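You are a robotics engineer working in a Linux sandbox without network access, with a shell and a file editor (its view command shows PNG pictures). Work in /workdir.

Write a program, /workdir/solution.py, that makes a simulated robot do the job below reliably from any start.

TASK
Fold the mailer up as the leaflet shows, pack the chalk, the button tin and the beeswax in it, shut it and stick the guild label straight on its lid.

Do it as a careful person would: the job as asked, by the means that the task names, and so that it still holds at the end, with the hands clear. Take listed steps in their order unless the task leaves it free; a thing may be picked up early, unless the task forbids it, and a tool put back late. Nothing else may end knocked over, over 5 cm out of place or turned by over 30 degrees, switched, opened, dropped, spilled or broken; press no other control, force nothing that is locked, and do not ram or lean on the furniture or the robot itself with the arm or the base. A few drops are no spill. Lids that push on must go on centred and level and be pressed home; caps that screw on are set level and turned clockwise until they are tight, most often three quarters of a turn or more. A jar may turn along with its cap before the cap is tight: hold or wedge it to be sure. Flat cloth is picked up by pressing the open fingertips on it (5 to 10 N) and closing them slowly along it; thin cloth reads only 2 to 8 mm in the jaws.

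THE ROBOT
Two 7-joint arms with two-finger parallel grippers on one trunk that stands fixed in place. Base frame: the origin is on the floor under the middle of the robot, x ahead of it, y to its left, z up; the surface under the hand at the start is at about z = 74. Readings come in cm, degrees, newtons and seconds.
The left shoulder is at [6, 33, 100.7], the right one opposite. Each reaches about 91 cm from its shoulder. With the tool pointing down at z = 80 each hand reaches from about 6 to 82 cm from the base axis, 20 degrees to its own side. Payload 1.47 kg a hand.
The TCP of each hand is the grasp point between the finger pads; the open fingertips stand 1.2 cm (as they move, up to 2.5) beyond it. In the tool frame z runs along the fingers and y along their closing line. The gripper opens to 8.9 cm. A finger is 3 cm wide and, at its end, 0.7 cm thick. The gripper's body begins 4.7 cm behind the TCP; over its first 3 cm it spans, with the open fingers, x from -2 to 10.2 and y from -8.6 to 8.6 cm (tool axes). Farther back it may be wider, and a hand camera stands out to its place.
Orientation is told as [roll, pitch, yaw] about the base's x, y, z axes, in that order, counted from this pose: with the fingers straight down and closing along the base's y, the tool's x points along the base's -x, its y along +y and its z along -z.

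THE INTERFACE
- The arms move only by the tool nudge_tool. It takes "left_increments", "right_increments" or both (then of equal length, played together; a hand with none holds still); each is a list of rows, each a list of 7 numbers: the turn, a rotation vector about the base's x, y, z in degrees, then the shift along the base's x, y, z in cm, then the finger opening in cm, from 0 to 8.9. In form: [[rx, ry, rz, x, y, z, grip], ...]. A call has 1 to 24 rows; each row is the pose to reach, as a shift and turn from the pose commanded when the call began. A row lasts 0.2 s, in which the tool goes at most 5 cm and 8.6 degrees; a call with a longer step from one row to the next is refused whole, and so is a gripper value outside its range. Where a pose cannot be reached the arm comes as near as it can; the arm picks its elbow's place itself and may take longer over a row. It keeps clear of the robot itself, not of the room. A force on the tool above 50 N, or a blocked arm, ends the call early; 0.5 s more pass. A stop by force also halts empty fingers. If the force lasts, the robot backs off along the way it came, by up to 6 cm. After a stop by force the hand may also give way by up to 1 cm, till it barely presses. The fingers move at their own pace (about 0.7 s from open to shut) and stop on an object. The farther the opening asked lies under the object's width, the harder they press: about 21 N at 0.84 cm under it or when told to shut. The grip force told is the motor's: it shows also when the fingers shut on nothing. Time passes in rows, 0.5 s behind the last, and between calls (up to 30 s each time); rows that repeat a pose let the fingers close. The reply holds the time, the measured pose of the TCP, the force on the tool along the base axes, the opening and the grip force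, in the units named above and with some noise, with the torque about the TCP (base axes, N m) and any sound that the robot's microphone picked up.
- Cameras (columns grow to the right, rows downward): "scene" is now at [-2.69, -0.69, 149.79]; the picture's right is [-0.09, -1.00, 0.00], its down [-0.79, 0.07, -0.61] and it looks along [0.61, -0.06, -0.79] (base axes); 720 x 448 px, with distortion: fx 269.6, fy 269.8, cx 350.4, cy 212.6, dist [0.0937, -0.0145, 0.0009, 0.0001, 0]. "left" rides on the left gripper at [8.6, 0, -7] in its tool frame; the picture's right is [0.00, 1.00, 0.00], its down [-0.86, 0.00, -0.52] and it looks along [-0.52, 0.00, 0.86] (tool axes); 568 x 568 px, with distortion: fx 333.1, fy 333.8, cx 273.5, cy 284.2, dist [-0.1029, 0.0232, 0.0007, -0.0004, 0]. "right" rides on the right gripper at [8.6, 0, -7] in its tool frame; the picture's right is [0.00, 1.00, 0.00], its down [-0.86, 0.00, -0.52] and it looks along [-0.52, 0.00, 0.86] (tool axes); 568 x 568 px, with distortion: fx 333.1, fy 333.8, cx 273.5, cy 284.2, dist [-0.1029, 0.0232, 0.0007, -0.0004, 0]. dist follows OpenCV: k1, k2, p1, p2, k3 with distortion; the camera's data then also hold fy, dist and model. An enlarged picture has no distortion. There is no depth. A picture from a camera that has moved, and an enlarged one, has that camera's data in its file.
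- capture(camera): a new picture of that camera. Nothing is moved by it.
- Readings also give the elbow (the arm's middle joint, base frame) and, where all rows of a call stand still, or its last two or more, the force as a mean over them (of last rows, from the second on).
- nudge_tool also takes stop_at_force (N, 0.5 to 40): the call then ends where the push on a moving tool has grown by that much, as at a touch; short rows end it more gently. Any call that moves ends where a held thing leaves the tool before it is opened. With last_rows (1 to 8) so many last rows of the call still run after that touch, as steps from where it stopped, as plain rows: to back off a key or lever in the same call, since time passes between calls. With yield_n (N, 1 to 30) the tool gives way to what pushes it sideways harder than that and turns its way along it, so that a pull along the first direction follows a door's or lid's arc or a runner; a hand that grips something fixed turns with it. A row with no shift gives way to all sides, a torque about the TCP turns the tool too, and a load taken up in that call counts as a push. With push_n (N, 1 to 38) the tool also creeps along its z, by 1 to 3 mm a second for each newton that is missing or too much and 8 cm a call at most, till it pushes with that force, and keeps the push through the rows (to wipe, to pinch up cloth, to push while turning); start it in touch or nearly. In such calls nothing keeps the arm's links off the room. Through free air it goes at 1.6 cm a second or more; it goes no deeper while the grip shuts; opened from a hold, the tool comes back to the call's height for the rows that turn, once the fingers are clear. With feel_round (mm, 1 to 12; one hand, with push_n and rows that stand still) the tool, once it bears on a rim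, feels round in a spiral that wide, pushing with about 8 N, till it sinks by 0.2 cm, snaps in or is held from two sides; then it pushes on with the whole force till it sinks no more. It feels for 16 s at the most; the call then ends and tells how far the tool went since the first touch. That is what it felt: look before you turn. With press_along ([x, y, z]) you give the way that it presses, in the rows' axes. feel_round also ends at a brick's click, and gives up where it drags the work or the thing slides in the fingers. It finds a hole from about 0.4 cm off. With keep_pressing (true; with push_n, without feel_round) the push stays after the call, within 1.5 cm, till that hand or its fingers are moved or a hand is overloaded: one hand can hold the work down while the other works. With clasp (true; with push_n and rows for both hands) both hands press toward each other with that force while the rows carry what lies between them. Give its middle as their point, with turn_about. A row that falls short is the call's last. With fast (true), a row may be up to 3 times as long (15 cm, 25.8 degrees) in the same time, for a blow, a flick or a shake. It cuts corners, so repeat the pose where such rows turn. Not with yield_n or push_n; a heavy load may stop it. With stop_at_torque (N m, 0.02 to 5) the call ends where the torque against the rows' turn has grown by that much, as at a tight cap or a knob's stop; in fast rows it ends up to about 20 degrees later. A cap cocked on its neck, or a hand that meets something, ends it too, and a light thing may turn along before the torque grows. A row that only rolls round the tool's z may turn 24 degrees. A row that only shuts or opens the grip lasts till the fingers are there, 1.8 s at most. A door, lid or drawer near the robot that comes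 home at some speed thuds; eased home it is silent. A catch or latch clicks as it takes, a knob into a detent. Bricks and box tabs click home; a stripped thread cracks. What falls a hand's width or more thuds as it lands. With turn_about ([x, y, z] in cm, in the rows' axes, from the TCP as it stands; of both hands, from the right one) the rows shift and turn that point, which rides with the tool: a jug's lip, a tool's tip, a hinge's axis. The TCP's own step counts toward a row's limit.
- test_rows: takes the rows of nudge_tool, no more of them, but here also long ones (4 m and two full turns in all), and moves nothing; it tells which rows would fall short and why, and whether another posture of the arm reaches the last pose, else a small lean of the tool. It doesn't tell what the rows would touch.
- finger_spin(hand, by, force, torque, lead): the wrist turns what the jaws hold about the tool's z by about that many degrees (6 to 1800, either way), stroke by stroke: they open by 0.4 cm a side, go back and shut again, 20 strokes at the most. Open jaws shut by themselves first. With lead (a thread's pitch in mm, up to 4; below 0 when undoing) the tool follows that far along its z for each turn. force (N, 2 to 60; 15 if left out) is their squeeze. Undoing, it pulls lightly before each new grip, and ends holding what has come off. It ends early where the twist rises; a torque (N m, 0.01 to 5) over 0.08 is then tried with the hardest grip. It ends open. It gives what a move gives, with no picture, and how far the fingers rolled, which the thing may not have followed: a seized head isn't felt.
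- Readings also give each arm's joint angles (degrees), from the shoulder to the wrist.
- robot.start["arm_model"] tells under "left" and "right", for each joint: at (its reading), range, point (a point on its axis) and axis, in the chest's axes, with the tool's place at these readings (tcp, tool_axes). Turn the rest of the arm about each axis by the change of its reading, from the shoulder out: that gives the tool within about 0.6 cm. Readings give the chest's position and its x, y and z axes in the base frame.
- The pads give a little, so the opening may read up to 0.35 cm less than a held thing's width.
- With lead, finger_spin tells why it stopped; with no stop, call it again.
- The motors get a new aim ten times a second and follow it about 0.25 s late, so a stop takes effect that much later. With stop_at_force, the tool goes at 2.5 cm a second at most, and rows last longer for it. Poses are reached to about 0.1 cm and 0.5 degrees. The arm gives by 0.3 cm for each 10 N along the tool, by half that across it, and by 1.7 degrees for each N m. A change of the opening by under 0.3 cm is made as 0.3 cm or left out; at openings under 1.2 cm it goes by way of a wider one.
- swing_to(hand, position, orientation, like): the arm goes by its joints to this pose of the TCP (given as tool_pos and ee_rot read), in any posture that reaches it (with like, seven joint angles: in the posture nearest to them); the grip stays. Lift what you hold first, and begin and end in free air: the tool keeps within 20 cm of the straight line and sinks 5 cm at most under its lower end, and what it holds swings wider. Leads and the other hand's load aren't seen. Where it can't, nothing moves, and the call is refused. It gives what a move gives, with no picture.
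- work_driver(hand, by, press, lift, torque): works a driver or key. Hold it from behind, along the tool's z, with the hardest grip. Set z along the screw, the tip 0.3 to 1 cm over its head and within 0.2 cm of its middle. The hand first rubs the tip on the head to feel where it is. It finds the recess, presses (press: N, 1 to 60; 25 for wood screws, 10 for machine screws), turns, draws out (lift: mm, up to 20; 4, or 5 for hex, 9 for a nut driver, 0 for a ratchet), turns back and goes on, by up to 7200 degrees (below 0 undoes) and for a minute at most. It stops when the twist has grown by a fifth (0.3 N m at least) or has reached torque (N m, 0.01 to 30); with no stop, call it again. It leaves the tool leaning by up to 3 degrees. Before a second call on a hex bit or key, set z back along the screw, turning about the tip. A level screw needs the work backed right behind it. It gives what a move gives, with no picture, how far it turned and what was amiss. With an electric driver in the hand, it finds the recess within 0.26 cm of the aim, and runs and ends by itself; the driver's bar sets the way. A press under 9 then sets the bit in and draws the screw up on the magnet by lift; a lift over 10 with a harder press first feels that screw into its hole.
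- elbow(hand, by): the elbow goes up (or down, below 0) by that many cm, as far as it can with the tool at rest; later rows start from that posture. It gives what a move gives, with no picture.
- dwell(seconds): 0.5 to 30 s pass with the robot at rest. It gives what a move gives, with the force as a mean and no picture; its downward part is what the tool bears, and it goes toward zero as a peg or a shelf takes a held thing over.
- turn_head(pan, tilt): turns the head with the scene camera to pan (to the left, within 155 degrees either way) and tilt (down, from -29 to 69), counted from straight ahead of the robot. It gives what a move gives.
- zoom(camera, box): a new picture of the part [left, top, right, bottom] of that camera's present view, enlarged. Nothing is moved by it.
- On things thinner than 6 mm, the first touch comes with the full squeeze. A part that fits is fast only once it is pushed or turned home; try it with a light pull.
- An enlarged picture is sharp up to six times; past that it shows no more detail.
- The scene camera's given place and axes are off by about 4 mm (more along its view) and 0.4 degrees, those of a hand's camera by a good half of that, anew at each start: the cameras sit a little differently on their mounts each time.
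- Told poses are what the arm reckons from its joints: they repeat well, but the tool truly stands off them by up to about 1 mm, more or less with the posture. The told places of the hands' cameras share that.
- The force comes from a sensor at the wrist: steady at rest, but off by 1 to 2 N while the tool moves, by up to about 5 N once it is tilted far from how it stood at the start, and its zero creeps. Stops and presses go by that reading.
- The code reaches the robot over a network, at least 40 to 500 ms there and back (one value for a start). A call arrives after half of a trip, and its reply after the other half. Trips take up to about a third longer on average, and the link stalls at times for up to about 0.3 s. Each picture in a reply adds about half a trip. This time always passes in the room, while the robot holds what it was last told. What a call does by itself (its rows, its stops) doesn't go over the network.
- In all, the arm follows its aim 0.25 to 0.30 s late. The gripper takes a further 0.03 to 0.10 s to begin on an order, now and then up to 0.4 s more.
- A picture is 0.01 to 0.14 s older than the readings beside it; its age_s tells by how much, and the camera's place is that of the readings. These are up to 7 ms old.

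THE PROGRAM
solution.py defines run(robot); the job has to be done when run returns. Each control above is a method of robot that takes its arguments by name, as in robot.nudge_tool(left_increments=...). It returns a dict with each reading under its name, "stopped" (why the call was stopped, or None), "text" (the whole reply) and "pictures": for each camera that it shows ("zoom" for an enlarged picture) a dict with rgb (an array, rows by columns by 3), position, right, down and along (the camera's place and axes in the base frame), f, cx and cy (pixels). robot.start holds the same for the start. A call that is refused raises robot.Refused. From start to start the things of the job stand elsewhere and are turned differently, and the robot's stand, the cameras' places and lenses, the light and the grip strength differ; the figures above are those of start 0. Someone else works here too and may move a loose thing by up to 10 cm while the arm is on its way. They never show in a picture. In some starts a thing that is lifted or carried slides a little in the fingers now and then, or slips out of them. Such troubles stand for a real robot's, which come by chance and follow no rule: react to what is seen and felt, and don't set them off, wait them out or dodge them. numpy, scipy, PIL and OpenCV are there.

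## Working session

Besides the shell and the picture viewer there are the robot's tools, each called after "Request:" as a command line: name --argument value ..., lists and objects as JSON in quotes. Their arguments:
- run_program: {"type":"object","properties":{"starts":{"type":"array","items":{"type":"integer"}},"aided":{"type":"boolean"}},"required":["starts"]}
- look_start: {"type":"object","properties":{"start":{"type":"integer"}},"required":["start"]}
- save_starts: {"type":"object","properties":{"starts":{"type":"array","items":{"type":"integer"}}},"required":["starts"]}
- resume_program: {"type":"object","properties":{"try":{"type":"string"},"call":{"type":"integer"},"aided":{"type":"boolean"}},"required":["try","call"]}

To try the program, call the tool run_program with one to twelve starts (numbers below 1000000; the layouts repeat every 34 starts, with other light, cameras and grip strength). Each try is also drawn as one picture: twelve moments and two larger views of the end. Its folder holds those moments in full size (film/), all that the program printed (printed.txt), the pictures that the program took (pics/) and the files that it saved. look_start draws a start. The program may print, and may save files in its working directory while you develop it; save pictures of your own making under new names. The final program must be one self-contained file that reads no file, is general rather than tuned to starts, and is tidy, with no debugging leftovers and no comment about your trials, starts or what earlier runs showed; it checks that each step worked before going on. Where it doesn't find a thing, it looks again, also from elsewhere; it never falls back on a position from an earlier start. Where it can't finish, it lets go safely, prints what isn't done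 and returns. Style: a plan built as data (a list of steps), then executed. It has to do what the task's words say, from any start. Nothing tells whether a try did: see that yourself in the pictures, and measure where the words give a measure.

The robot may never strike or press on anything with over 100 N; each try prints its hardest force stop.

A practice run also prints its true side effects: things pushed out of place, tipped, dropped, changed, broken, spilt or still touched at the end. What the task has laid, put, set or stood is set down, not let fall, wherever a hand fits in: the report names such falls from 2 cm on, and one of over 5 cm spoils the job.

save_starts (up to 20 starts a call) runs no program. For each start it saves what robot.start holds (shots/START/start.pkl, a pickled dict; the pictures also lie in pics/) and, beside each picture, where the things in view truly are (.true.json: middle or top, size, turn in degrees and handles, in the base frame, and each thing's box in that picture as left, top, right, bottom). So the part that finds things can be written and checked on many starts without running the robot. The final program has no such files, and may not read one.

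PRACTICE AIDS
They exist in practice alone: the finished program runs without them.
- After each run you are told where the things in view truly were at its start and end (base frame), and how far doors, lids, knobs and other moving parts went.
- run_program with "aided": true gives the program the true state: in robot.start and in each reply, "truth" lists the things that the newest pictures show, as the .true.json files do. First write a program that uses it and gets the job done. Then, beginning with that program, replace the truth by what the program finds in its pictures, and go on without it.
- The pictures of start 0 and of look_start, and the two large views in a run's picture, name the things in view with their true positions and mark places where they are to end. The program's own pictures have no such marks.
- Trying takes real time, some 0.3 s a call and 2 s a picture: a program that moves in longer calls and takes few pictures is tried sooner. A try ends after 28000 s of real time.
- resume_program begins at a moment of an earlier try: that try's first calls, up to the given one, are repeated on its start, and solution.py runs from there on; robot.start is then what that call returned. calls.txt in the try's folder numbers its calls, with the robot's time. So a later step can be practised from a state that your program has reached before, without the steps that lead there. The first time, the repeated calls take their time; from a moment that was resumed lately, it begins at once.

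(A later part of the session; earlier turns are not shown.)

Request:
run_program --starts '[123,127,128,129,130,131,132,133,134,135,138,140]' --aided true

```text
start 123: the program ran to its end; ended at 531 s after 301 calls; force stops 0; side effects: swap box on the floor; picture: runs/079_start123/film.png
truly, at the start (base frame, cm): mailer middle [55.7, 3.9, 74.1], turned -121.0 degrees; chalk middle [79.7, 23.5, 74.8], turned -58.0 degrees; mailer inside top [56.0, 3.7, 74.3], turned -121.0 degrees; button tin middle [50.6, 25.9, 74.8], turned -24.0 degrees; beeswax middle [50.1, 34.4, 74.8], turned -37.0 degrees; guild label middle [60.1, -30.8, 81.6], turned -101.0 degrees; mailer right wall top middle [47.6, -9.6, 74.1], turned to -0.0 degrees (shut 90.0, open 0.0); mailer right inner wall middle [45.9, -12.5, 74.1], turned to -0.0 degrees (shut 90.0, open 0.0); mailer right outer wall middle [49.3, -6.7, 74.1], turned to -0.0 degrees (shut 90.0, open 0.0); mailer right front ear middle [43.0, -1.6, 74.1], turned to -0.0 degrees (shut 90.0, open 0.0); mailer right back ear middle [56.8, -9.9, 74.1], turned to 0.0 degrees (shut 90.0, open 0.0); mailer front wall middle [48.6, 8.1, 74.1], turned to 0.0 degrees (shut 90.0, open 0.0); mailer right lid wing middle [64.3, -13.3, 74.1], turned to 0.0 degrees (shut 90.0, open 0.0); mailer back wall middle [62.7, -0.3, 74.1], turned to -0.0 degrees (shut 90.0, open 0.0); mailer lid middle [69.6, -4.4, 74.1], turned to -0.0 degrees (shut 90.0, open 0.0); label feeder middle [65.3, -31.8, 77.7], turned -101.0 degrees
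truly, at the end (base frame, cm): mailer middle [35.6, -7.5, 0.1], turned -76.0 degrees; chalk middle [44.8, 5.4, 74.8], turned 3.0 degrees; mailer inside top [35.9, -7.4, 0.3], turned -76.0 degrees; button tin middle [37.5, -5.4, 1.1], turned -55.0 degrees; beeswax middle [39.6, -12.8, 1.1], turned -62.0 degrees; guild label middle [60.1, -30.8, 81.6], turned -101.0 degrees; label feeder middle [65.3, -31.8, 77.7], turned -101.0 degrees
truly, parts that move: mailer right wall top turns from 90 (shut) to 0 (open) degrees: -0 at the start, -0 to 94.7 on the way, 91 at the end; mailer right inner wall turns from 90 (shut) to 0 (open) degrees: -0 at the start, -0 to 121.6 on the way, 87.9 at the end; mailer right outer wall turns from 90 (shut) to 0 (open) degrees: -0 at the start, -0.1 to 90.4 on the way, 89.5 at the end; mailer right front ear turns from 90 (shut) to 0 (open) degrees: -0 at the start, -27.7 to 143.2 on the way, 89.4 at the end; mailer right back ear turns from 90 (shut) to 0 (open) degrees: 0 at the start, -21.2 to 138.2 on the way, 89.4 at the end; mailer front wall turns from 90 (shut) to 0 (open) degrees: 0 at the start, 0 to 146.5 on the way, 90.1 at the end; mailer right lid wing turns from 90 (shut) to 0 (open) degrees: 0 at the start, 0 to 0 on the way, 0 at the end; mailer back wall turns from 90 (shut) to 0 (open) degrees: -0 at the start, -0 to 146 on the way, 89 at the end
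Trouble on trying to fold the tuck flap: the right hand has not got hold of the mailer
Trouble on trying to fold the tuck flap: the right hand has not got hold of the mailer
FAILED at 12 fold the tuck flap call 301

start 127: the program ran to its end; ended at 662 s after 406 calls; force stops 0; side effects: none; picture: runs/079_start127/film.png
truly, at the start (base frame, cm): mailer middle [55.3, 1.7, 74.1], turned -78.0 degrees; chalk middle [64.7, 43.2, 74.8], turned -146.0 degrees; mailer inside top [55.6, 1.8, 74.3], turned -78.0 degrees; button tin middle [44.1, 19.2, 74.8], turned 22.0 degrees; beeswax middle [46.4, 35.9, 74.8], turned 23.0 degrees; guild label middle [64.7, -28.2, 81.6], turned -85.0 degrees; mailer front wall middle [47.3, 0.0, 74.1], turned to 0.0 degrees (shut 90.0, open 0.0); mailer right front ear middle [49.7, -11.0, 74.1], turned to -0.0 degrees (shut 90.0, open 0.0); mailer right outer wall middle [57.8, -10.4, 74.1], turned to -0.0 degrees (shut 90.0, open 0.0); mailer right wall top middle [58.5, -13.8, 74.1], turned to -0.0 degrees (shut 90.0, open 0.0); mailer left front ear middle [45.1, 11.1, 74.1], turned to -0.0 degrees (shut 90.0, open 0.0); mailer right inner wall middle [59.1, -17.0, 74.1], turned to -0.0 degrees (shut 90.0, open 0.0); mailer left inner wall middle [51.4, 20.4, 74.1], turned to -0.0 degrees (shut 90.0, open 0.0); mailer back wall middle [63.3, 3.4, 74.1], turned to -0.0 degrees (shut 90.0, open 0.0); mailer right back ear middle [65.4, -7.7, 74.1], turned to 0.0 degrees (shut 90.0, open 0.0); mailer left outer wall middle [52.7, 13.8, 74.1], turned to -0.0 degrees (shut 90.0, open 0.0)
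truly, at the end (base frame, cm): mailer middle [45.3, 1.3, 74.1], turned -87.0 degrees; guild label middle [45.5, 0.1, 80.2], turned -87.0 degrees; mailer left wall top middle [44.9, 10.3, 80.2], turned to 92.9 degrees (shut 90.0, open 0.0); mailer left front ear middle [41.9, 10.1, 77.1], turned to 89.4 degrees (shut 90.0, open 0.0); mailer left outer wall middle [44.9, 10.6, 77.2], turned to 89.6 degrees (shut 90.0, open 0.0)
truly, parts that move: mailer front wall turns from 90 (shut) to 0 (open) degrees: 0 at the start, 0 to 147.4 on the way, 89.2 at the end; mailer right front ear turns from 90 (shut) to 0 (open) degrees: -0 at the start, -28.6 to 144.4 on the way, 89.4 at the end; mailer right outer wall turns from 90 (shut) to 0 (open) degrees: -0 at the start, -0.2 to 90.4 on the way, 89.5 at the end; mailer right wall top turns from 90 (shut) to 0 (open) degrees: -0 at the start, -0 to 93.8 on the way, 91 at the end; mailer left front ear turns from 90 (shut) to 0 (open) degrees: -0 at the start, -28.6 to 153.2 on the way, 89.4 at the end; mailer right inner wall turns from 90 (shut) to 0 (open) degrees: -0 at the start, -0 to 120.6 on the way, 88.3 at the end; mailer left inner wall turns from 90 (shut) to 0 (open) degrees: -0 at the start, -0 to 109.1 on the way, 86.4 at the end; mailer back wall turns from 90 (shut) to 0 (open) degrees: -0 at the start, -0 to 145.8 on the way, 91.2 at the end
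done; call 403

start 128: the program ran to its end; ended at 853 s after 409 calls; force stops 0; side effects: none; picture: runs/079_start128/film.png
truly, at the start (base frame, cm): mailer middle [62.0, 3.9, 74.1], turned 178.0 degrees; chalk middle [72.3, 23.1, 74.8], turned 8.0 degrees; mailer inside top [62.0, 3.5, 74.3], turned 178.0 degrees; button tin middle [43.2, 15.9, 74.8], turned -67.0 degrees; beeswax middle [49.1, 33.7, 74.8], turned -47.0 degrees; guild label middle [71.0, -28.6, 81.6], turned -92.0 degrees; mailer right lid wing middle [51.0, -12.0, 74.1], turned to 0.0 degrees (shut 90.0, open 0.0); mailer right back ear middle [50.5, -3.8, 74.1], turned to 0.0 degrees (shut 90.0, open 0.0); mailer lid middle [61.4, -12.3, 74.1], turned to -0.0 degrees (shut 90.0, open 0.0); mailer tuck flap middle [61.2, -20.0, 74.1], turned to -0.0 degrees (shut 90.0, open 0.0); mailer right inner wall middle [42.9, 4.5, 74.1], turned to -0.0 degrees (shut 90.0, open 0.0); mailer right wall top middle [46.2, 4.4, 74.1], turned to -0.0 degrees (shut 90.0, open 0.0); mailer right outer wall middle [49.6, 4.3, 74.1], turned to -0.0 degrees (shut 90.0, open 0.0); mailer right front ear middle [51.0, 12.3, 74.1], turned to -0.0 degrees (shut 90.0, open 0.0); mailer back wall middle [61.7, -4.3, 74.1], turned to -0.0 degrees (shut 90.0, open 0.0); mailer front wall middle [62.2, 12.1, 74.1], turned to 0.0 degrees (shut 90.0, open 0.0)
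truly, at the end (base frame, cm): mailer middle [45.6, 0.9, 74.1], turned -87.0 degrees; guild label middle [45.8, -0.2, 80.2], turned -86.0 degrees; mailer left wall top middle [45.2, 9.9, 80.2], turned to 93.2 degrees (shut 90.0, open 0.0); mailer left front ear middle [42.2, 9.7, 77.1], turned to 89.4 degrees (shut 90.0, open 0.0)
truly, parts that move: mailer right lid wing turns from 90 (shut) to 0 (open) degrees: 0 at the start, 0 to 158.3 on the way, 90.3 at the end; mailer right back ear turns from 90 (shut) to 0 (open) degrees: 0 at the start, -22.6 to 137.8 on the way, 89.5 at the end; mailer lid turns from 90 (shut) to 0 (open) degrees: -0 at the start, -1.4 to 91.5 on the way, 91.5 at the end; mailer tuck flap turns from 90 (shut) to 0 (open) degrees: -0 at the start, -0.6 to 117.4 on the way, 88.1 at the end; mailer right inner wall turns from 90 (shut) to 0 (open) degrees: -0 at the start, -0 to 120.7 on the way, 88.4 at the end; mailer right wall top turns from 90 (shut) to 0 (open) degrees: -0 at the start, -0 to 93.9 on the way, 90.9 at the end; mailer right outer wall turns from 90 (shut) to 0 (open) degrees: -0 at the start, -0.1 to 90.4 on the way, 89.5 at the end; mailer right front ear turns from 90 (shut) to 0 (open) degrees: -0 at the start, -27.9 to 145.2 on the way, 89.4 at the end
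done; call 406

start 129: the program ran to its end; ended at 905 s after 482 calls; force stops 0; side effects: none; picture: runs/079_start129/film.png
truly, at the start (base frame, cm): mailer middle [60.8, -7.5, 74.1], turned -110.0 degrees; chalk middle [53.0, 30.2, 74.8], turned 120.0 degrees; mailer inside top [61.2, -7.7, 74.3], turned -110.0 degrees; button tin middle [55.1, 15.5, 74.8], turned -129.0 degrees; beeswax middle [71.8, 18.0, 74.8], turned -111.0 degrees; guild label middle [65.6, -43.4, 81.6], turned -66.0 degrees; mailer right inner wall middle [54.3, -25.4, 74.1], turned to -0.0 degrees (shut 90.0, open 0.0); mailer right wall top middle [55.4, -22.4, 74.1], turned to -0.0 degrees (shut 90.0, open 0.0); mailer right outer wall middle [56.6, -19.2, 74.1], turned to -0.0 degrees (shut 90.0, open 0.0); mailer right front ear middle [49.4, -15.3, 74.1], turned to -0.0 degrees (shut 90.0, open 0.0); mailer right back ear middle [64.5, -20.9, 74.1], turned to 0.0 degrees (shut 90.0, open 0.0); mailer front wall middle [53.2, -4.7, 74.1], turned to 0.0 degrees (shut 90.0, open 0.0); mailer left front ear middle [57.1, 5.8, 74.1], turned to -0.0 degrees (shut 90.0, open 0.0); mailer right lid wing middle [72.5, -22.9, 74.1], turned to 0.0 degrees (shut 90.0, open 0.0); label feeder middle [70.4, -41.3, 77.7], turned -66.0 degrees; mailer back wall middle [68.5, -10.3, 74.1], turned to -0.0 degrees (shut 90.0, open 0.0)
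truly, at the end (base frame, cm): mailer middle [48.5, -0.1, 74.1], turned -87.0 degrees; guild label middle [48.2, -1.3, 80.2], turned -86.0 degrees
truly, parts that move: mailer right inner wall turns from 90 (shut) to 0 (open) degrees: -0 at the start, -0 to 120.4 on the way, 87.8 at the end; mailer right wall top turns from 90 (shut) to 0 (open) degrees: -0 at the start, -0 to 93.9 on the way, 91.5 at the end; mailer right outer wall turns from 90 (shut) to 0 (open) degrees: -0 at the start, -0.1 to 90.4 on the way, 89.5 at the end; mailer right front ear turns from 90 (shut) to 0 (open) degrees: -0 at the start, -27.9 to 143.4 on the way, 89.4 at the end; mailer right back ear turns from 90 (shut) to 0 (open) degrees: 0 at the start, -21 to 137 on the way, 89.5 at the end; mailer front wall turns from 90 (shut) to 0 (open) degrees: 0 at the start, 0 to 146.8 on the way, 89.2 at the end; mailer left front ear turns from 90 (shut) to 0 (open) degrees: -0 at the start, -27.9 to 152.6 on the way, 89.4 at the end; mailer right lid wing turns from 90 (shut) to 0 (open) degrees: 0 at the start, 0 to 158.7 on the way, 90.2 at the end
Trouble on trying to take the label: the label does not come off its feeder
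Trouble on trying to take the label: the label does not come off its feeder
done; call 482

start 130: the program ran to its end; ended at 861 s after 408 calls; force stops 0; side effects: none; picture: runs/079_start130/film.png
truly, at the start (base frame, cm): mailer middle [53.1, -5.9, 74.1], turned 29.0 degrees; chalk middle [55.8, 25.4, 74.8], turned 130.0 degrees; mailer inside top [52.9, -5.6, 74.3], turned 29.0 degrees; button tin middle [44.2, 36.0, 74.8], turned 169.0 degrees; beeswax middle [73.3, 23.2, 74.8], turned 17.0 degrees; guild label middle [53.4, -38.8, 81.6], turned -118.0 degrees; mailer tuck flap middle [41.6, 15.0, 74.1], turned to -0.0 degrees (shut 90.0, open 0.0); mailer right lid wing middle [54.4, 13.3, 74.1], turned to 0.0 degrees (shut 90.0, open 0.0); mailer lid middle [45.3, 8.3, 74.1], turned to -0.0 degrees (shut 90.0, open 0.0); mailer right back ear middle [59.1, 6.5, 74.1], turned to 0.0 degrees (shut 90.0, open 0.0); mailer left back ear middle [39.4, -4.3, 74.1], turned to 0.0 degrees (shut 90.0, open 0.0); mailer left wall top middle [39.3, -13.6, 74.1], turned to -0.0 degrees (shut 90.0, open 0.0); mailer left outer wall middle [42.3, -11.9, 74.1], turned to -0.0 degrees (shut 90.0, open 0.0); mailer left inner wall middle [36.4, -15.1, 74.1], turned to -0.0 degrees (shut 90.0, open 0.0); mailer back wall middle [49.2, 1.3, 74.1], turned to -0.0 degrees (shut 90.0, open 0.0); mailer left lid wing middle [36.2, 3.3, 74.1], turned to 0.0 degrees (shut 90.0, open 0.0)
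truly, at the end (base frame, cm): mailer middle [45.4, 1.0, 74.1], turned -88.0 degrees; guild label middle [45.5, -0.2, 80.2], turned -89.0 degrees; label feeder middle [58.1, -41.3, 77.7], turned -118.0 degrees; mailer left wall top middle [45.0, 10.0, 80.2], turned to 92.7 degrees (shut 90.0, open 0.0); mailer left front ear middle [42.1, 9.8, 77.1], turned to 89.4 degrees (shut 90.0, open 0.0)
truly, parts that move: mailer tuck flap turns from 90 (shut) to 0 (open) degrees: -0 at the start, -0.2 to 116.9 on the way, 88.1 at the end; mailer right lid wing turns from 90 (shut) to 0 (open) degrees: 0 at the start, 0 to 160.8 on the way, 91.7 at the end; mailer lid turns from 90 (shut) to 0 (open) degrees: -0 at the start, -1.4 to 91.5 on the way, 91.5 at the end; mailer right back ear turns from 90 (shut) to 0 (open) degrees: 0 at the start, -20.4 to 137.4 on the way, 89.5 at the end; mailer left back ear turns from 90 (shut) to 0 (open) degrees: 0 at the start, -20.4 to 148.5 on the way, 89.5 at the end; mailer left wall top turns from 90 (shut) to 0 (open) degrees: -0 at the start, -0 to 98.9 on the way, 92.7 at the end; mailer left outer wall turns from 90 (shut) to 0 (open) degrees: -0 at the start, -0 to 90.5 on the way, 89.6 at the end; mailer left inner wall turns from 90 (shut) to 0 (open) degrees: -0 at the start, -0 to 109.4 on the way, 86.6 at the end
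done; call 406

start 131: the program ran to its end; ended at 807 s after 378 calls; force stops 0; side effects: none; picture: runs/079_start131/film.png
truly, at the start (base frame, cm): mailer middle [47.7, 6.0, 74.1], turned -91.0 degrees; chalk middle [74.9, 30.4, 74.8], turned 65.0 degrees; mailer inside top [48.1, 6.0, 74.3], turned -91.0 degrees; button tin middle [49.1, 35.9, 74.8], turned 16.0 degrees; beeswax middle [61.3, 28.0, 74.8], turned 2.0 degrees; guild label middle [71.7, -35.4, 81.6], turned -52.0 degrees; mailer left inner wall middle [48.2, 25.1, 74.1], turned to -0.0 degrees (shut 90.0, open 0.0); mailer left wall top middle [48.1, 21.8, 74.1], turned to -0.0 degrees (shut 90.0, open 0.0); mailer left outer wall middle [48.0, 18.4, 74.1], turned to -0.0 degrees (shut 90.0, open 0.0); mailer left front ear middle [39.9, 17.5, 74.1], turned to -0.0 degrees (shut 90.0, open 0.0); mailer left back ear middle [56.0, 17.0, 74.1], turned to 0.0 degrees (shut 90.0, open 0.0); mailer front wall middle [39.5, 6.2, 74.1], turned to -0.0 degrees (shut 90.0, open 0.0); mailer right front ear middle [39.3, -5.0, 74.1], turned to -0.0 degrees (shut 90.0, open 0.0); mailer right outer wall middle [47.4, -6.4, 74.1], turned to -0.0 degrees (shut 90.0, open 0.0); mailer right wall top middle [47.3, -9.8, 74.1], turned to -0.0 degrees (shut 90.0, open 0.0); mailer back wall middle [55.9, 5.8, 74.1], turned to -0.0 degrees (shut 90.0, open 0.0)
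truly, at the end (base frame, cm): mailer middle [45.7, 1.3, 74.1], turned -86.0 degrees; guild label middle [45.8, 0.0, 80.2], turned -86.0 degrees; mailer left wall top middle [45.1, 10.3, 80.2], turned to 93.1 degrees (shut 90.0, open 0.0); mailer left front ear middle [42.2, 10.1, 77.1], turned to 89.4 degrees (shut 90.0, open 0.0); mailer left outer wall middle [45.1, 10.6, 77.2], turned to 89.6 degrees (shut 90.0, open 0.0)
truly, parts that move: mailer left inner wall turns from 90 (shut) to 0 (open) degrees: -0 at the start, -0 to 109.5 on the way, 86.2 at the end; mailer left wall top turns from 90 (shut) to 0 (open) degrees: -0 at the start, -0 to 99.1 on the way, 93.1 at the end; mailer left outer wall turns from 90 (shut) to 0 (open) degrees: -0 at the start, -0 to 90.4 on the way, 89.6 at the end; mailer left front ear turns from 90 (shut) to 0 (open) degrees: -0 at the start, -27.9 to 155.3 on the way, 89.4 at the end; mailer left back ear turns from 90 (shut) to 0 (open) degrees: 0 at the start, -22.5 to 148.3 on the way, 89.5 at the end; mailer front wall turns from 90 (shut) to 0 (open) degrees: -0 at the start, -0 to 147 on the way, 89.2 at the end; mailer right front ear turns from 90 (shut) to 0 (open) degrees: -0 at the start, -27.9 to 145 on the way, 89.4 at the end; mailer right outer wall turns from 90 (shut) to 0 (open) degrees: -0 at the start, -0.2 to 90.4 on the way, 89.5 at the end
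done; call 378

start 132: the program ran to its end; ended at 753 s after 415 calls; force stops 0; side effects: none; picture: runs/079_start132/film.png
truly, at the start (base frame, cm): mailer middle [53.2, -3.1, 74.1], turned -55.0 degrees; chalk middle [73.0, 23.7, 74.8], turned -20.0 degrees; mailer inside top [53.5, -2.9, 74.3], turned -55.0 degrees; button tin middle [49.3, 29.7, 74.8], turned -97.0 degrees; beeswax middle [58.1, 38.8, 74.8], turned -108.0 degrees; guild label middle [64.0, -34.5, 81.6], turned -68.0 degrees; mailer front wall middle [46.5, -7.8, 74.1], turned to 0.0 degrees (shut 90.0, open 0.0); mailer right front ear middle [53.1, -16.9, 74.1], turned to -0.0 degrees (shut 90.0, open 0.0); mailer left front ear middle [40.2, 1.5, 74.1], turned to -0.0 degrees (shut 90.0, open 0.0); mailer right outer wall middle [60.3, -13.2, 74.1], turned to -0.0 degrees (shut 90.0, open 0.0); mailer right wall top middle [62.3, -16.0, 74.1], turned to -0.0 degrees (shut 90.0, open 0.0); mailer left outer wall middle [46.1, 7.1, 74.1], turned to -0.0 degrees (shut 90.0, open 0.0); mailer right inner wall middle [64.2, -18.7, 74.1], turned to -0.0 degrees (shut 90.0, open 0.0); mailer back wall middle [59.9, 1.6, 74.1], turned to -0.0 degrees (shut 90.0, open 0.0); mailer right back ear middle [66.3, -7.7, 74.1], turned to 0.0 degrees (shut 90.0, open 0.0); mailer left wall top middle [44.2, 9.8, 74.1], turned to -0.0 degrees (shut 90.0, open 0.0)
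truly, at the end (base frame, cm): mailer middle [45.6, 1.1, 74.1], turned -92.0 degrees; guild label middle [45.0, -0.1, 80.2], turned -92.0 degrees; mailer left wall top middle [45.9, 10.1, 80.2], turned to 93.0 degrees (shut 90.0, open 0.0); mailer left front ear middle [43.0, 10.2, 77.1], turned to 89.4 degrees (shut 90.0, open 0.0)
truly, parts that move: mailer front wall turns from 90 (shut) to 0 (open) degrees: 0 at the start, 0 to 147.2 on the way, 89.2 at the end; mailer right front ear turns from 90 (shut) to 0 (open) degrees: -0 at the start, -27.9 to 143.5 on the way, 89.4 at the end; mailer left front ear turns from 90 (shut) to 0 (open) degrees: -0 at the start, -27.9 to 155.8 on the way, 89.4 at the end; mailer right outer wall turns from 90 (shut) to 0 (open) degrees: -0 at the start, -0.2 to 90.4 on the way, 89.5 at the end; mailer right wall top turns from 90 (shut) to 0 (open) degrees: -0 at the start, -0 to 93.9 on the way, 91.5 at the end; mailer left outer wall turns from 90 (shut) to 0 (open) degrees: -0 at the start, -0 to 90.4 on the way, 89.6 at the end; mailer right inner wall turns from 90 (shut) to 0 (open) degrees: -0 at the start, -0 to 115.7 on the way, 87.8 at the end; mailer back wall turns from 90 (shut) to 0 (open) degrees: -0 at the start, -0 to 145.5 on the way, 91.2 at the end
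done; call 410

start 133: the program ran to its end; ended at 781 s after 412 calls; force stops 1, the hardest at 50 N; side effects: swap label feed tipped; picture: runs/079_start133/film.png
truly, at the start (base frame, cm): mailer middle [57.4, -5.3, 74.1], turned -118.0 degrees; chalk middle [65.5, 28.9, 74.8], turned 102.0 degrees; mailer inside top [57.8, -5.5, 74.3], turned -118.0 degrees; button tin middle [55.0, 30.9, 74.8], turned 92.0 degrees; beeswax middle [77.8, 11.7, 74.8], turned 39.0 degrees; guild label middle [57.1, -34.0, 81.6], turned -54.0 degrees; mailer right front ear middle [45.0, -11.4, 74.1], turned to -0.0 degrees (shut 90.0, open 0.0); mailer right wall top middle [49.9, -19.2, 74.1], turned to -0.0 degrees (shut 90.0, open 0.0); mailer right outer wall middle [51.5, -16.2, 74.1], turned to -0.0 degrees (shut 90.0, open 0.0); mailer right inner wall middle [48.4, -22.1, 74.1], turned to -0.0 degrees (shut 90.0, open 0.0); mailer front wall middle [50.2, -1.5, 74.1], turned to 0.0 degrees (shut 90.0, open 0.0); mailer right back ear middle [59.2, -19.1, 74.1], turned to 0.0 degrees (shut 90.0, open 0.0); label feeder middle [61.4, -31.0, 77.7], turned -54.0 degrees; mailer back wall middle [64.6, -9.2, 74.1], turned to -0.0 degrees (shut 90.0, open 0.0); mailer right lid wing middle [66.8, -22.2, 74.1], turned to 0.0 degrees (shut 90.0, open 0.0); mailer left front ear middle [55.7, 8.4, 74.1], turned to -0.0 degrees (shut 90.0, open 0.0)
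truly, at the end (base frame, cm): mailer middle [43.1, 36.2, 74.1], turned -94.0 degrees; guild label middle [47.4, 19.4, 85.5], turned -95.0 degrees; mailer lid middle [43.2, 36.2, 80.0], turned to 91.4 degrees (shut 90.0, open 0.0); mailer right wall top middle [42.5, 27.2, 80.3], turned to 86.8 degrees (shut 90.0, open 0.0); mailer left wall top middle [43.7, 45.2, 80.2], turned to 93.2 degrees (shut 90.0, open 0.0); mailer back wall middle [48.2, 35.9, 77.2], turned to 91.0 degrees (shut 90.0, open 0.0); mailer right lid wing middle [42.7, 28.0, 77.8], turned to 89.0 degrees (shut 90.0, open 0.0); mailer left lid wing middle [43.8, 44.4, 77.8], turned to 89.1 degrees (shut 90.0, open 0.0); mailer right inner wall middle [42.5, 27.6, 77.3], turned to 92.5 degrees (shut 90.0, open 0.0); mailer right outer wall middle [42.4, 26.9, 77.2], turned to 89.6 degrees (shut 90.0, open 0.0); label feeder middle [43.6, 19.7, 79.9], turned -95.0 degrees; mailer left inner wall middle [43.7, 44.9, 77.2], turned to 86.2 degrees (shut 90.0, open 0.0); mailer tuck flap middle [38.2, 36.6, 77.1], turned to 88.2 degrees (shut 90.0, open 0.0); mailer front wall middle [37.9, 36.6, 77.2], turned to 89.4 degrees (shut 90.0, open 0.0); mailer left outer wall middle [43.8, 45.6, 77.2], turned to 89.6 degrees (shut 90.0, open 0.0); mailer left front ear middle [40.8, 45.4, 77.1], turned to 89.4 degrees (shut 90.0, open 0.0)
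truly, parts that move: mailer right front ear turns from 90 (shut) to 0 (open) degrees: -0 at the start, -26.8 to 143.3 on the way, 89.4 at the end; mailer right wall top turns from 90 (shut) to 0 (open) degrees: -0 at the start, -0 to 93.8 on the way, 86.8 at the end; mailer right outer wall turns from 90 (shut) to 0 (open) degrees: -0 at the start, -0.1 to 90.4 on the way, 89.6 at the end; mailer right inner wall turns from 90 (shut) to 0 (open) degrees: -0 at the start, -0 to 120.6 on the way, 92.5 at the end; mailer front wall turns from 90 (shut) to 0 (open) degrees: 0 at the start, 0 to 146.2 on the way, 89.4 at the end; mailer right back ear turns from 90 (shut) to 0 (open) degrees: 0 at the start, -20.9 to 137.9 on the way, 89.5 at the end; mailer back wall turns from 90 (shut) to 0 (open) degrees: -0 at the start, -0 to 145.9 on the way, 91 at the end; mailer right lid wing turns from 90 (shut) to 0 (open) degrees: 0 at the start, 0 to 156.5 on the way, 89 at the end
Trouble on trying to stick the label on the lid: stopped in row 2 (right hand): the force on the tool passed its limit at 50 N (the readings are from after the stop); the commanded pose is now the measured one
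Trouble on trying to stick the label on the lid: a pose is out of reach
Trouble on trying to stick the label on the lid: stopped (right hand): the arm was blocked; the commanded pose is now the measured one
FAILED at 17 stick the label on the lid call 401

start 134: the program ran to its end; ended at 779 s after 388 calls; force stops 0; side effects: none; picture: runs/079_start134/film.png
truly, at the start (base frame, cm): mailer middle [51.1, -4.8, 74.1], turned -112.0 degrees; chalk middle [53.2, 36.3, 74.8], turned -64.0 degrees; mailer inside top [51.4, -4.9, 74.3], turned -112.0 degrees; button tin middle [44.5, 22.9, 74.8], turned 135.0 degrees; beeswax middle [74.4, 26.6, 74.8], turned -96.0 degrees; guild label middle [62.7, -33.0, 81.6], turned -67.0 degrees; mailer left inner wall middle [58.1, 13.0, 74.1], turned to -0.0 degrees (shut 90.0, open 0.0); mailer left front ear middle [47.7, 8.7, 74.1], turned to -0.0 degrees (shut 90.0, open 0.0); mailer left wall top middle [56.9, 9.9, 74.1], turned to -0.0 degrees (shut 90.0, open 0.0); mailer left outer wall middle [55.6, 6.8, 74.1], turned to -0.0 degrees (shut 90.0, open 0.0); mailer right front ear middle [39.4, -12.2, 74.1], turned to -0.0 degrees (shut 90.0, open 0.0); mailer left back ear middle [62.7, 2.7, 74.1], turned to 0.0 degrees (shut 90.0, open 0.0); mailer front wall middle [43.5, -1.7, 74.1], turned to 0.0 degrees (shut 90.0, open 0.0); mailer right outer wall middle [46.5, -16.3, 74.1], turned to -0.0 degrees (shut 90.0, open 0.0); mailer right wall top middle [45.3, -19.4, 74.1], turned to -0.0 degrees (shut 90.0, open 0.0); mailer right inner wall middle [44.0, -22.5, 74.1], turned to -0.0 degrees (shut 90.0, open 0.0)
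truly, at the end (base frame, cm): mailer middle [45.5, 1.3, 74.1], turned -86.0 degrees; guild label middle [45.5, 0.3, 80.2], turned -85.0 degrees; mailer left wall top middle [44.8, 10.3, 80.2], turned to 92.8 degrees (shut 90.0, open 0.0); mailer left front ear middle [41.9, 10.1, 77.1], turned to 89.4 degrees (shut 90.0, open 0.0); mailer left outer wall middle [44.8, 10.6, 77.2], turned to 89.6 degrees (shut 90.0, open 0.0)
truly, parts that move: mailer left inner wall turns from 90 (shut) to 0 (open) degrees: -0 at the start, -0 to 109.2 on the way, 86.5 at the end; mailer left front ear turns from 90 (shut) to 0 (open) degrees: -0 at the start, -27.9 to 153.7 on the way, 89.4 at the end; mailer left wall top turns from 90 (shut) to 0 (open) degrees: -0 at the start, -0 to 98.7 on the way, 92.8 at the end; mailer left outer wall turns from 90 (shut) to 0 (open) degrees: -0 at the start, -0 to 90.5 on the way, 89.6 at the end; mailer right front ear turns from 90 (shut) to 0 (open) degrees: -0 at the start, -27.9 to 144.3 on the way, 89.4 at the end; mailer left back ear turns from 90 (shut) to 0 (open) degrees: 0 at the start, -22.2 to 145.9 on the way, 89.5 at the end; mailer front wall turns from 90 (shut) to 0 (open) degrees: 0 at the start, 0 to 147 on the way, 89.2 at the end; mailer right outer wall turns from 90 (shut) to 0 (open) degrees: -0 at the start, -0.1 to 90.4 on the way, 89.5 at the end
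done; call 387

start 135: the program ran to its end; ended at 785 s after 454 calls; force stops 0; side effects: none; picture: runs/079_start135/film.png
truly, at the start (base frame, cm): mailer middle [64.7, -16.5, 74.1], turned 57.0 degrees; chalk middle [58.3, 12.8, 74.8], turned 86.0 degrees; mailer inside top [64.4, -16.3, 74.3], turned 57.0 degrees; button tin middle [48.6, 29.1, 74.8], turned -52.0 degrees; beeswax middle [69.6, 13.0, 74.8], turned 34.0 degrees; guild label middle [47.6, -47.0, 81.6], turned -112.0 degrees; mailer left lid wing middle [45.4, -16.4, 74.1], turned to 0.0 degrees (shut 90.0, open 0.0); mailer left back ear middle [51.8, -21.5, 74.1], turned to 0.0 degrees (shut 90.0, open 0.0); mailer tuck flap middle [44.7, -3.4, 74.1], turned to -0.0 degrees (shut 90.0, open 0.0); mailer left inner wall middle [54.3, -32.5, 74.1], turned to -0.0 degrees (shut 90.0, open 0.0); mailer left wall top middle [56.1, -29.7, 74.1], turned to -0.0 degrees (shut 90.0, open 0.0); mailer left outer wall middle [57.9, -26.9, 74.1], turned to -0.0 degrees (shut 90.0, open 0.0); mailer lid middle [51.1, -7.6, 74.1], turned to -0.0 degrees (shut 90.0, open 0.0); mailer right lid wing middle [56.9, 1.1, 74.1], turned to 0.0 degrees (shut 90.0, open 0.0); mailer back wall middle [57.9, -12.0, 74.1], turned to -0.0 degrees (shut 90.0, open 0.0); label feeder middle [52.5, -48.9, 77.7], turned -112.0 degrees
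truly, at the end (base frame, cm): mailer middle [45.7, 1.6, 74.1], turned -88.0 degrees; guild label middle [45.7, 0.9, 80.2], turned -88.0 degrees; label feeder middle [52.5, -49.0, 77.7], turned -111.0 degrees; mailer left wall top middle [45.4, 10.6, 80.2], turned to 92.9 degrees (shut 90.0, open 0.0); mailer left front ear middle [42.5, 10.5, 77.1], turned to 89.4 degrees (shut 90.0, open 0.0); mailer left outer wall middle [45.4, 10.9, 77.2], turned to 89.6 degrees (shut 90.0, open 0.0)
truly, parts that move: mailer left lid wing turns from 90 (shut) to 0 (open) degrees: 0 at the start, 0 to 156.6 on the way, 89 at the end; mailer left back ear turns from 90 (shut) to 0 (open) degrees: 0 at the start, -20.8 to 145.8 on the way, 89.5 at the end; mailer tuck flap turns from 90 (shut) to 0 (open) degrees: -0 at the start, -0.5 to 114.5 on the way, 88.1 at the end; mailer left inner wall turns from 90 (shut) to 0 (open) degrees: -0 at the start, -0 to 109.6 on the way, 86.4 at the end; mailer left wall top turns from 90 (shut) to 0 (open) degrees: -0 at the start, -0 to 99.1 on the way, 92.9 at the end; mailer left outer wall turns from 90 (shut) to 0 (open) degrees: -0 at the start, -0 to 90.4 on the way, 89.6 at the end; mailer lid turns from 90 (shut) to 0 (open) degrees: -0 at the start, -1.4 to 91.5 on the way, 91.5 at the end; mailer right lid wing turns from 90 (shut) to 0 (open) degrees: 0 at the start, 0 to 158.2 on the way, 89.2 at the end
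done; call 445

start 138: the program ran to its end; ended at 632 s after 382 calls; force stops 0; side effects: none; picture: runs/079_start138/film.png
truly, at the start (base frame, cm): mailer middle [52.9, 1.6, 74.1], turned -90.0 degrees; chalk middle [74.9, 25.7, 74.8], turned -118.0 degrees; mailer inside top [53.3, 1.6, 74.3], turned -90.0 degrees; button tin middle [59.6, 41.2, 74.8], turned 105.0 degrees; beeswax middle [65.1, 22.5, 74.8], turned -157.0 degrees; guild label middle [55.4, -39.6, 81.6], turned -74.0 degrees; mailer right front ear middle [44.7, -9.6, 74.1], turned to -0.0 degrees (shut 90.0, open 0.0); mailer right outer wall middle [52.8, -10.8, 74.1], turned to -0.0 degrees (shut 90.0, open 0.0); mailer right wall top middle [52.7, -14.2, 74.1], turned to -0.0 degrees (shut 90.0, open 0.0); mailer right inner wall middle [52.7, -17.5, 74.1], turned to -0.0 degrees (shut 90.0, open 0.0); mailer front wall middle [44.7, 1.6, 74.1], turned to 0.0 degrees (shut 90.0, open 0.0); mailer right back ear middle [60.8, -9.7, 74.1], turned to 0.0 degrees (shut 90.0, open 0.0); mailer left front ear middle [44.9, 12.9, 74.1], turned to -0.0 degrees (shut 90.0, open 0.0); mailer left inner wall middle [53.0, 20.7, 74.1], turned to -0.0 degrees (shut 90.0, open 0.0); mailer back wall middle [61.1, 1.5, 74.1], turned to -0.0 degrees (shut 90.0, open 0.0); mailer left wall top middle [53.0, 17.4, 74.1], turned to -0.0 degrees (shut 90.0, open 0.0)
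truly, at the end (base frame, cm): mailer middle [45.7, 0.8, 74.1], turned -88.0 degrees; guild label middle [45.3, 0.2, 80.2], turned -89.0 degrees; label feeder middle [60.5, -38.1, 77.7], turned -74.0 degrees; mailer left wall top middle [45.4, 9.8, 80.2], turned to 93.1 degrees (shut 90.0, open 0.0)
truly, parts that move: mailer right front ear turns from 90 (shut) to 0 (open) degrees: -0 at the start, -27.9 to 140.2 on the way, 89.4 at the end; mailer right outer wall turns from 90 (shut) to 0 (open) degrees: -0 at the start, -0.1 to 90.4 on the way, 89.5 at the end; mailer right wall top turns from 90 (shut) to 0 (open) degrees: -0 at the start, -0 to 93.8 on the way, 91.2 at the end; mailer right inner wall turns from 90 (shut) to 0 (open) degrees: -0 at the start, -0 to 120.9 on the way, 88.2 at the end; mailer front wall turns from 90 (shut) to 0 (open) degrees: 0 at the start, 0 to 147 on the way, 89.2 at the end; mailer right back ear turns from 90 (shut) to 0 (open) degrees: 0 at the start, -21.2 to 139.2 on the way, 89.5 at the end; mailer left front ear turns from 90 (shut) to 0 (open) degrees: -0 at the start, -27.9 to 152.2 on the way, 89.4 at the end; mailer left inner wall turns from 90 (shut) to 0 (open) degrees: -0 at the start, -0 to 108.6 on the way, 86.2 at the end
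done; call 381

start 140: the program ran to its end; ended at 718 s after 387 calls; force stops 0; side effects: none; picture: runs/079_start140/film.png
truly, at the start (base frame, cm): mailer middle [56.6, 5.3, 74.1], turned -171.0 degrees; chalk middle [48.9, 28.9, 74.8], turned 46.0 degrees; mailer inside top [56.7, 4.9, 74.3], turned -171.0 degrees; button tin middle [53.9, 44.4, 74.8], turned -42.0 degrees; beeswax middle [58.8, 33.4, 74.8], turned -21.0 degrees; guild label middle [53.0, -34.1, 81.6], turned -89.0 degrees; mailer right back ear middle [46.8, -4.4, 74.1], turned to 0.0 degrees (shut 90.0, open 0.0); mailer right lid wing middle [49.0, -12.4, 74.1], turned to 0.0 degrees (shut 90.0, open 0.0); mailer right outer wall middle [44.4, 3.3, 74.1], turned to -0.0 degrees (shut 90.0, open 0.0); mailer right wall top middle [41.1, 2.8, 74.1], turned to -0.0 degrees (shut 90.0, open 0.0); mailer right inner wall middle [37.8, 2.2, 74.1], turned to -0.0 degrees (shut 90.0, open 0.0); mailer back wall middle [58.0, -2.8, 74.1], turned to -0.0 degrees (shut 90.0, open 0.0); mailer right front ear middle [44.2, 11.5, 74.1], turned to -0.0 degrees (shut 90.0, open 0.0); mailer lid middle [59.3, -10.7, 74.1], turned to -0.0 degrees (shut 90.0, open 0.0); mailer front wall middle [55.3, 13.4, 74.1], turned to 0.0 degrees (shut 90.0, open 0.0); mailer tuck flap middle [60.5, -18.3, 74.1], turned to -0.0 degrees (shut 90.0, open 0.0)
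truly, at the end (base frame, cm): mailer middle [45.8, 3.0, 74.1], turned -91.0 degrees; guild label middle [45.4, 1.8, 80.2], turned -91.0 degrees; label feeder middle [58.3, -34.0, 77.7], turned -89.0 degrees; mailer left wall top middle [45.9, 12.0, 80.2], turned to 92.7 degrees (shut 90.0, open 0.0); mailer left front ear middle [43.0, 12.0, 77.1], turned to 89.4 degrees (shut 90.0, open 0.0); mailer left outer wall middle [45.9, 12.3, 77.2], turned to 89.6 degrees (shut 90.0, open 0.0); mailer left inner wall middle [45.9, 11.6, 77.3], turned to 86.6 degrees (shut 90.0, open 0.0); mailer left lid wing middle [46.0, 11.2, 77.8], turned to 90.0 degrees (shut 90.0, open 0.0)
truly, parts that move: mailer right back ear turns from 90 (shut) to 0 (open) degrees: 0 at the start, -23.7 to 137.3 on the way, 89.5 at the end; mailer right lid wing turns from 90 (shut) to 0 (open) degrees: 0 at the start, 0 to 157.7 on the way, 89.2 at the end; mailer right outer wall turns from 90 (shut) to 0 (open) degrees: -0 at the start, -0.1 to 90.4 on the way, 89.5 at the end; mailer right wall top turns from 90 (shut) to 0 (open) degrees: -0 at the start, -0 to 93.9 on the way, 91.1 at the end; mailer right inner wall turns from 90 (shut) to 0 (open) degrees: -0 at the start, -0 to 121 on the way, 88.2 at the end; mailer back wall turns from 90 (shut) to 0 (open) degrees: -0 at the start, -0 to 146.9 on the way, 91.2 at the end; mailer right front ear turns from 90 (shut) to 0 (open) degrees: -0 at the start, -27.6 to 142.8 on the way, 89.4 at the end; mailer lid turns from 90 (shut) to 0 (open) degrees: -0 at the start, -1.4 to 91.5 on the way, 91.5 at the end
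done; call 384
```

```bash
cd /workdir; dev/lg 079_start123 11 12 | cut -c1-190 | head -60
```

```text
== 11 pack the chalk call 257
 see chalk: None
259 t460 sw pick_up:12 l(18.61,33.75,12.17) F(0,0,1) w4.97
260 t461 pick_up:12 l(18.71,33.72,12.47) F(-1,0,1) w6.16
261 t463 pick_up:13 l(18.68,33.71,6.53) F(0,0,1) w6.16
 see chalk: err [ 0. -0.1] 0.2
263 t465 close_on:2 l(18.26,34.23,3.22) F(-1,0,0) w6.16
264 t467 close_on:3 l(18.28,34.21,0.49) F(0,0,1) w6.16
265 t469 close_on:5 l(18.17,34.30,0.20) F(0,0,4) w3.80
 MOVED chalk [79.7, 23.5, 74.8] -58.0 > [60.9, 26.9, 77.6] 153.0
266 t475 carry:11 l(20.72,17.12,3.00) F(-1,0,0) w3.80
 MOVED mailer [45.3, 5.3, 74.1] -89.0 > [40.8, 5.7, 74.1] -58.0
 MOVED chalk [60.9, 26.9, 77.6] 153.0 > [43.7, 24.7, 84.4] 13.0
 MOVED button tin [46.2, 9.9, 75.1] 18.0 > [39.2, 10.2, 75.1] 48.0
 MOVED beeswax [46.9, 0.5, 75.1] -58.0 > [44.5, 2.4, 75.1] -27.0
267 t481 carry:11 l(19.27,-2.16,9.74) F(0,1,1) w3.80
 MOVED mailer [40.8, 5.7, 74.1] -58.0 > [40.2, -6.2, 74.1] -39.0
 MOVED chalk [43.7, 24.7, 84.4] 13.0 > [44.6, 5.3, 81.4] 2.0
 MOVED button tin [39.2, 10.2, 75.1] 48.0 > [37.4, -2.4, 75.1] 66.0
 MOVED beeswax [44.5, 2.4, 75.1] -27.0 > [44.5, -8.1, 75.1] -9.0
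268 t484 carry:11 l(0.01,-1.77,6.77) F(-1,0,0) w3.80
269 t485 set_down:4 l(-0.09,-1.84,6.09) F(-1,0,2) w3.80 >> stopped in row 4 (left hand): the force on the tool changed by as much as was asked; the commanded pose now lies on the row's line,
 MOVED chalk [44.5, 5.2, 80.7] 1.0 > [44.7, 5.4, 74.8] 2.0
270 t487 set_down:6 l(0.00,-1.86,6.18) F(0,0,3) w4.49
271 t488 set_down:7 l(0.03,-1.80,8.60) w4.49
272 t491 put_in:20 l(24.81,-2.11,13.38) F(0,0,1) w4.49 J7!5
 see chalk: err [-0.05 0.1 ] -0.1
== 12 fold the tuck flap call 273
274 t495 sw hold_rim:2 r(9.02,-1.60,13.63) F(0,1,0) w3.45 lwt=93 lid=-2
275 t496 hold_rim:2 r(9.02,-1.58,13.61) F(0,1,0) w2.96
 MOVED mailer [40.2, -6.4, 74.7] -38.0 > [41.7, -4.8, 74.2] -37.0
 MOVED button tin [37.4, -2.5, 75.5] 67.0 > [38.9, -0.9, 75.1] 68.0
 MOVED beeswax [44.7, -8.1, 75.5] -8.0 > [46.2, -6.4, 75.1] -8.0
276 t498 hold_rim:3 r(9.00,-1.58,4.60) F(-1,1,0) w2.96 rwt=91
277 t499 hold_rim:4 r(9.01,-1.58,4.61) F(-1,1,0) w0.00
 !! TROUBLE the right hand has not got hold of the mailer
278 t500 let_go:8 l(24.75,-2.17,13.75) F(0,0,1) w6.47 J7!6
279 t501 retreat:4 l(24.48,-3.21,20.68) w6.47
280 t502 retreat:4 l(24.47,-3.20,20.66) w6.47
281 t503 retreat:4 l(24.47,-3.20,20.66) F(-1,0,0) w6.47
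 !! TROUBLE the right hand has not got hold of the mailer
282 t504 let_go:8 r(9.01,-1.56,4.58) F(-1,2,0) w2.00
283 t506 retreat:4 r(9.02,-5.63,10.20) F(0,1,0) w2.00
284 t507 retreat:4 r(9.01,-5.56,14.12) F(-1,1,0) w2.00
285 t509 retreat:4 r(29.07,-6.08,14.06) F(-1,1,0) w2.00
 see mailer: err [0.07 2.27] -71.5 [41.77 -2.53] -108.5 {'lid': 21} misfit 71.7 |
 see mailer: err [3.1 2.6] -96.5 [44.8 -2.2] -133.5 {'lid': 20} misfit 108.0 |
 see mailer: err [0.6 5. ] -122.1 [42.3 0.2] -159.1 {'lid': -6} misfit 62.5 |
289 t515 sw hold_rim:2 r(9.05,-1.60,13.57) F(-1,1,0) w2.00
290 t516 hold_rim:2 r(8.97,-1.59,13.58) F(-1,1,0) w3.00
 MOVED mailer [41.7, -4.8, 74.1] -37.0 > [42.1, -4.6, 75.6] -45.0
 MOVED beeswax [46.2, -6.4, 75.1] -8.0 > [45.9, -6.9, 77.9] -17.0
291 t517 hold_rim:3 r(9.23,-1.81,4.97) F(8,1,12) w3.08 bw=86 llw=-2 lwt=95 lid=-8
 MOVED mailer [42.1, -4.6, 75.6] -45.0 > [37.2, -4.7, 73.9] -81.0
 MOVED button tin [39.1, -0.4, 75.6] 62.0 > [33.4, 0.9, 73.6] -21.0
 MOVED beeswax [45.9, -6.9, 77.9] -17.0 > [34.3, -4.4, 73.9] -47.0
292 t519 hold_rim:4 r(8.96,-1.59,4.53) F(-1,1,0) w0.00 bw=89 >> stopped in row 1 (right hand): the held thing left the tool; the commanded pose is now the measured one
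 MOVED mailer [37.2, -4.7, 73.9] -81.0 > [35.0, -3.9, 73.0] -97.0
 MOVED button tin [33.4, 0.9, 73.6] -21.0 > [32.8, 2.5, 73.3] -38.0
 MOVED beeswax [34.3, -4.4, 73.9] -47.0 > [32.3, -2.8, 73.1] -64.0
```

```bash
cd /workdir; dev/lg 079_start133 16 17 | cut -c1-170 | head -42
```

```text
== 16 take the label call 335
336 t670 retreat:4 l(22.07,-7.82,15.98) F(1,0,0) w2.97
337 t672 sw hands_aside:6 l(37.62,-10.18,28.50) w2.97
338 t673 retreat:4 r(21.87,0.43,18.02) w4.95
339 t676 sw hands_aside:6 r(50.35,-13.47,28.72) F(0,0,1) w4.95
 see label: err [0.3 0. ] -0.5
 see label: err [ 0.18 -0.08] -0.1
342 t680 face_label:11 r(50.32,-13.43,28.49) w2.49
343 t687 sw face_label:12 r(44.06,6.08,14.98) F(1,-1,0) w2.49
 see label: err [0.  0.05] -0.2
345 t691 feel_lip:2 L[ 0.12 -0.96 7.83] F[ 2.2 -1.9 0. ] w1.17 lab[0. 0. 7.9] 0
346 t692 feel_lip:6 L[ 0.12 -0.86 7.79] F[ 2.2 -2.4 -0.2] w1.20 lab[0. 0. 7.9] 0
347 t693 feel_lip:6 L[ 0.12 -0.73 7.8 ] F[ 2.5 -2.8 0. ] w1.20 lab[0. 0. 7.9] 0
348 t694 feel_lip:6 L[ 0.1 -0.6  7.83] F[ 2.6 -3.  0.3] w1.20 lab[0. 0. 8.] 0
349 t695 feel_lip:6 L[ 0.11 -0.5  7.76] F[ 2.4 -4.  0.9] w1.17 lab[0.1 0.1 7.6] 0
350 t697 feel_lip:6 L[ 0.11 -0.24 7.78] F[-0.4 -1.3 -0.1] w1.17 lab[0.1 0.1 7.6] 0
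351 t699 feel_lip:6 L[ 0.12 -0.17 7.74] F[ 2. -3.2 -0.4] w1.20 lab[0. 0. 8.] 0
352 t700 feel_lip:6 L[ 0.11 -0.15 7.74] F[-0.2 -6.6 1.2] w1.20 lab[0. 0. 8.] 0
353 t701 take_label:9 L[ 0.09 -0.5  7.75] F[2.4 0.9 1.2] w1.17 lab[0.1 0.1 7.5] 0
354 t703 take_label:12 L[ 0.08 -0.75 7.42] F[ 0.8 -1.3 2.9] w0.09 lab[0. 0. 8.] -1
355 t705 take_label:14 L[ 0.11 -0.83 7.48] F[ 0.8 -3.9 3.7] w0.39 lab[0. 0. 8.] -1
356 t707 take_label:15 L[ 0.11 -0.82 7.46] F[ 2. -1.6 4.2] w0.03 lab[0. 0. 8.] -1
357 t708 take_label:16 L[ 0.11 -0.84 7.47] F[ 5.1 6.2 -3.7] w0.03 lab[-0.1 0.1 8. ] -1
358 t709 take_label:23 L[ 0.1 -0.84 7.46] F[ 0.4 -3.2 5. ] w0.03 lab[-0.1 0.1 8. ] -1
359 t711 take_label:14 L[ 0.11 -0.86 7.48] F[ 0.3 -2.5 5.6] w0.36 lab[-0.1 0.1 8.2] -1
360 t712 take_label:15 L[ 0.08 -0.85 7.43] F[ 0.9 -2.7 3.7] w0.03 lab[-0.1 0.1 7.9] 0
361 t714 take_label:16 L[ 0.01 -1.13 7.51] F[-0.3 -1.4 -0.6] w0.03 lab[-0.2 -0.2 8.1] 0
 MOVED label feeder [61.4, -31.0, 77.7] -55.0 > [58.5, -32.7, 78.9] -55.0
362 t715 take_label:19 L[-0.37 -3.65 9.93] F[ -0.5  3.3 -14.1] w0.03 lab[-0.5 -2.7 10.1] -1
 MOVED label feeder [58.5, -32.7, 78.9] -55.0 > [54.0, -35.9, 82.7] -55.0
363 t717 take_label:20 L[-0.34 -5.46 16.03] F[ -0.8  3.9 -19. ] w0.03 lab[-0.3 -4.8 15.3] -1
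== 17 stick the label on the lid call 363
 MOVED label feeder [54.0, -35.9, 82.7] -55.0 > [51.5, -38.0, 82.5] -55.0
 see mailer: err [-0.07 -0.07] 0.2 [45.53 6.83] -87.8 {'lid': 90} misfit 0.0 |
 MOVED label feeder [51.5, -38.0, 82.5] -55.0 > [43.9, -17.3, 81.6] 111.0
365 t721 sw stick_label:7 r(24.01,-1.73,15.24) F(1,-3,-21) w0.03
 MOVED mailer [45.6, 6.9, 74.1] -88.0 > [43.3, 21.4, 74.1] -96.0
 MOVED chalk [45.1, 6.9, 75.1] -177.0 > [43.0, 20.5, 75.1] 176.0
 MOVED button tin [47.0, 11.7, 75.1] 86.0 > [45.6, 25.2, 75.1] 80.0
 MOVED beeswax [47.5, 2.1, 75.1] 61.0 > [44.7, 15.3, 75.1] 54.0
 MOVED label feeder [43.9, -17.3, 81.6] 111.0 > [39.6, 5.3, 81.8] -89.0
366 t724 sw stick_label:7 r(1.16,-5.11,15.41) F(1,-4,-22) w0.03 riw=91 rwt=88
```

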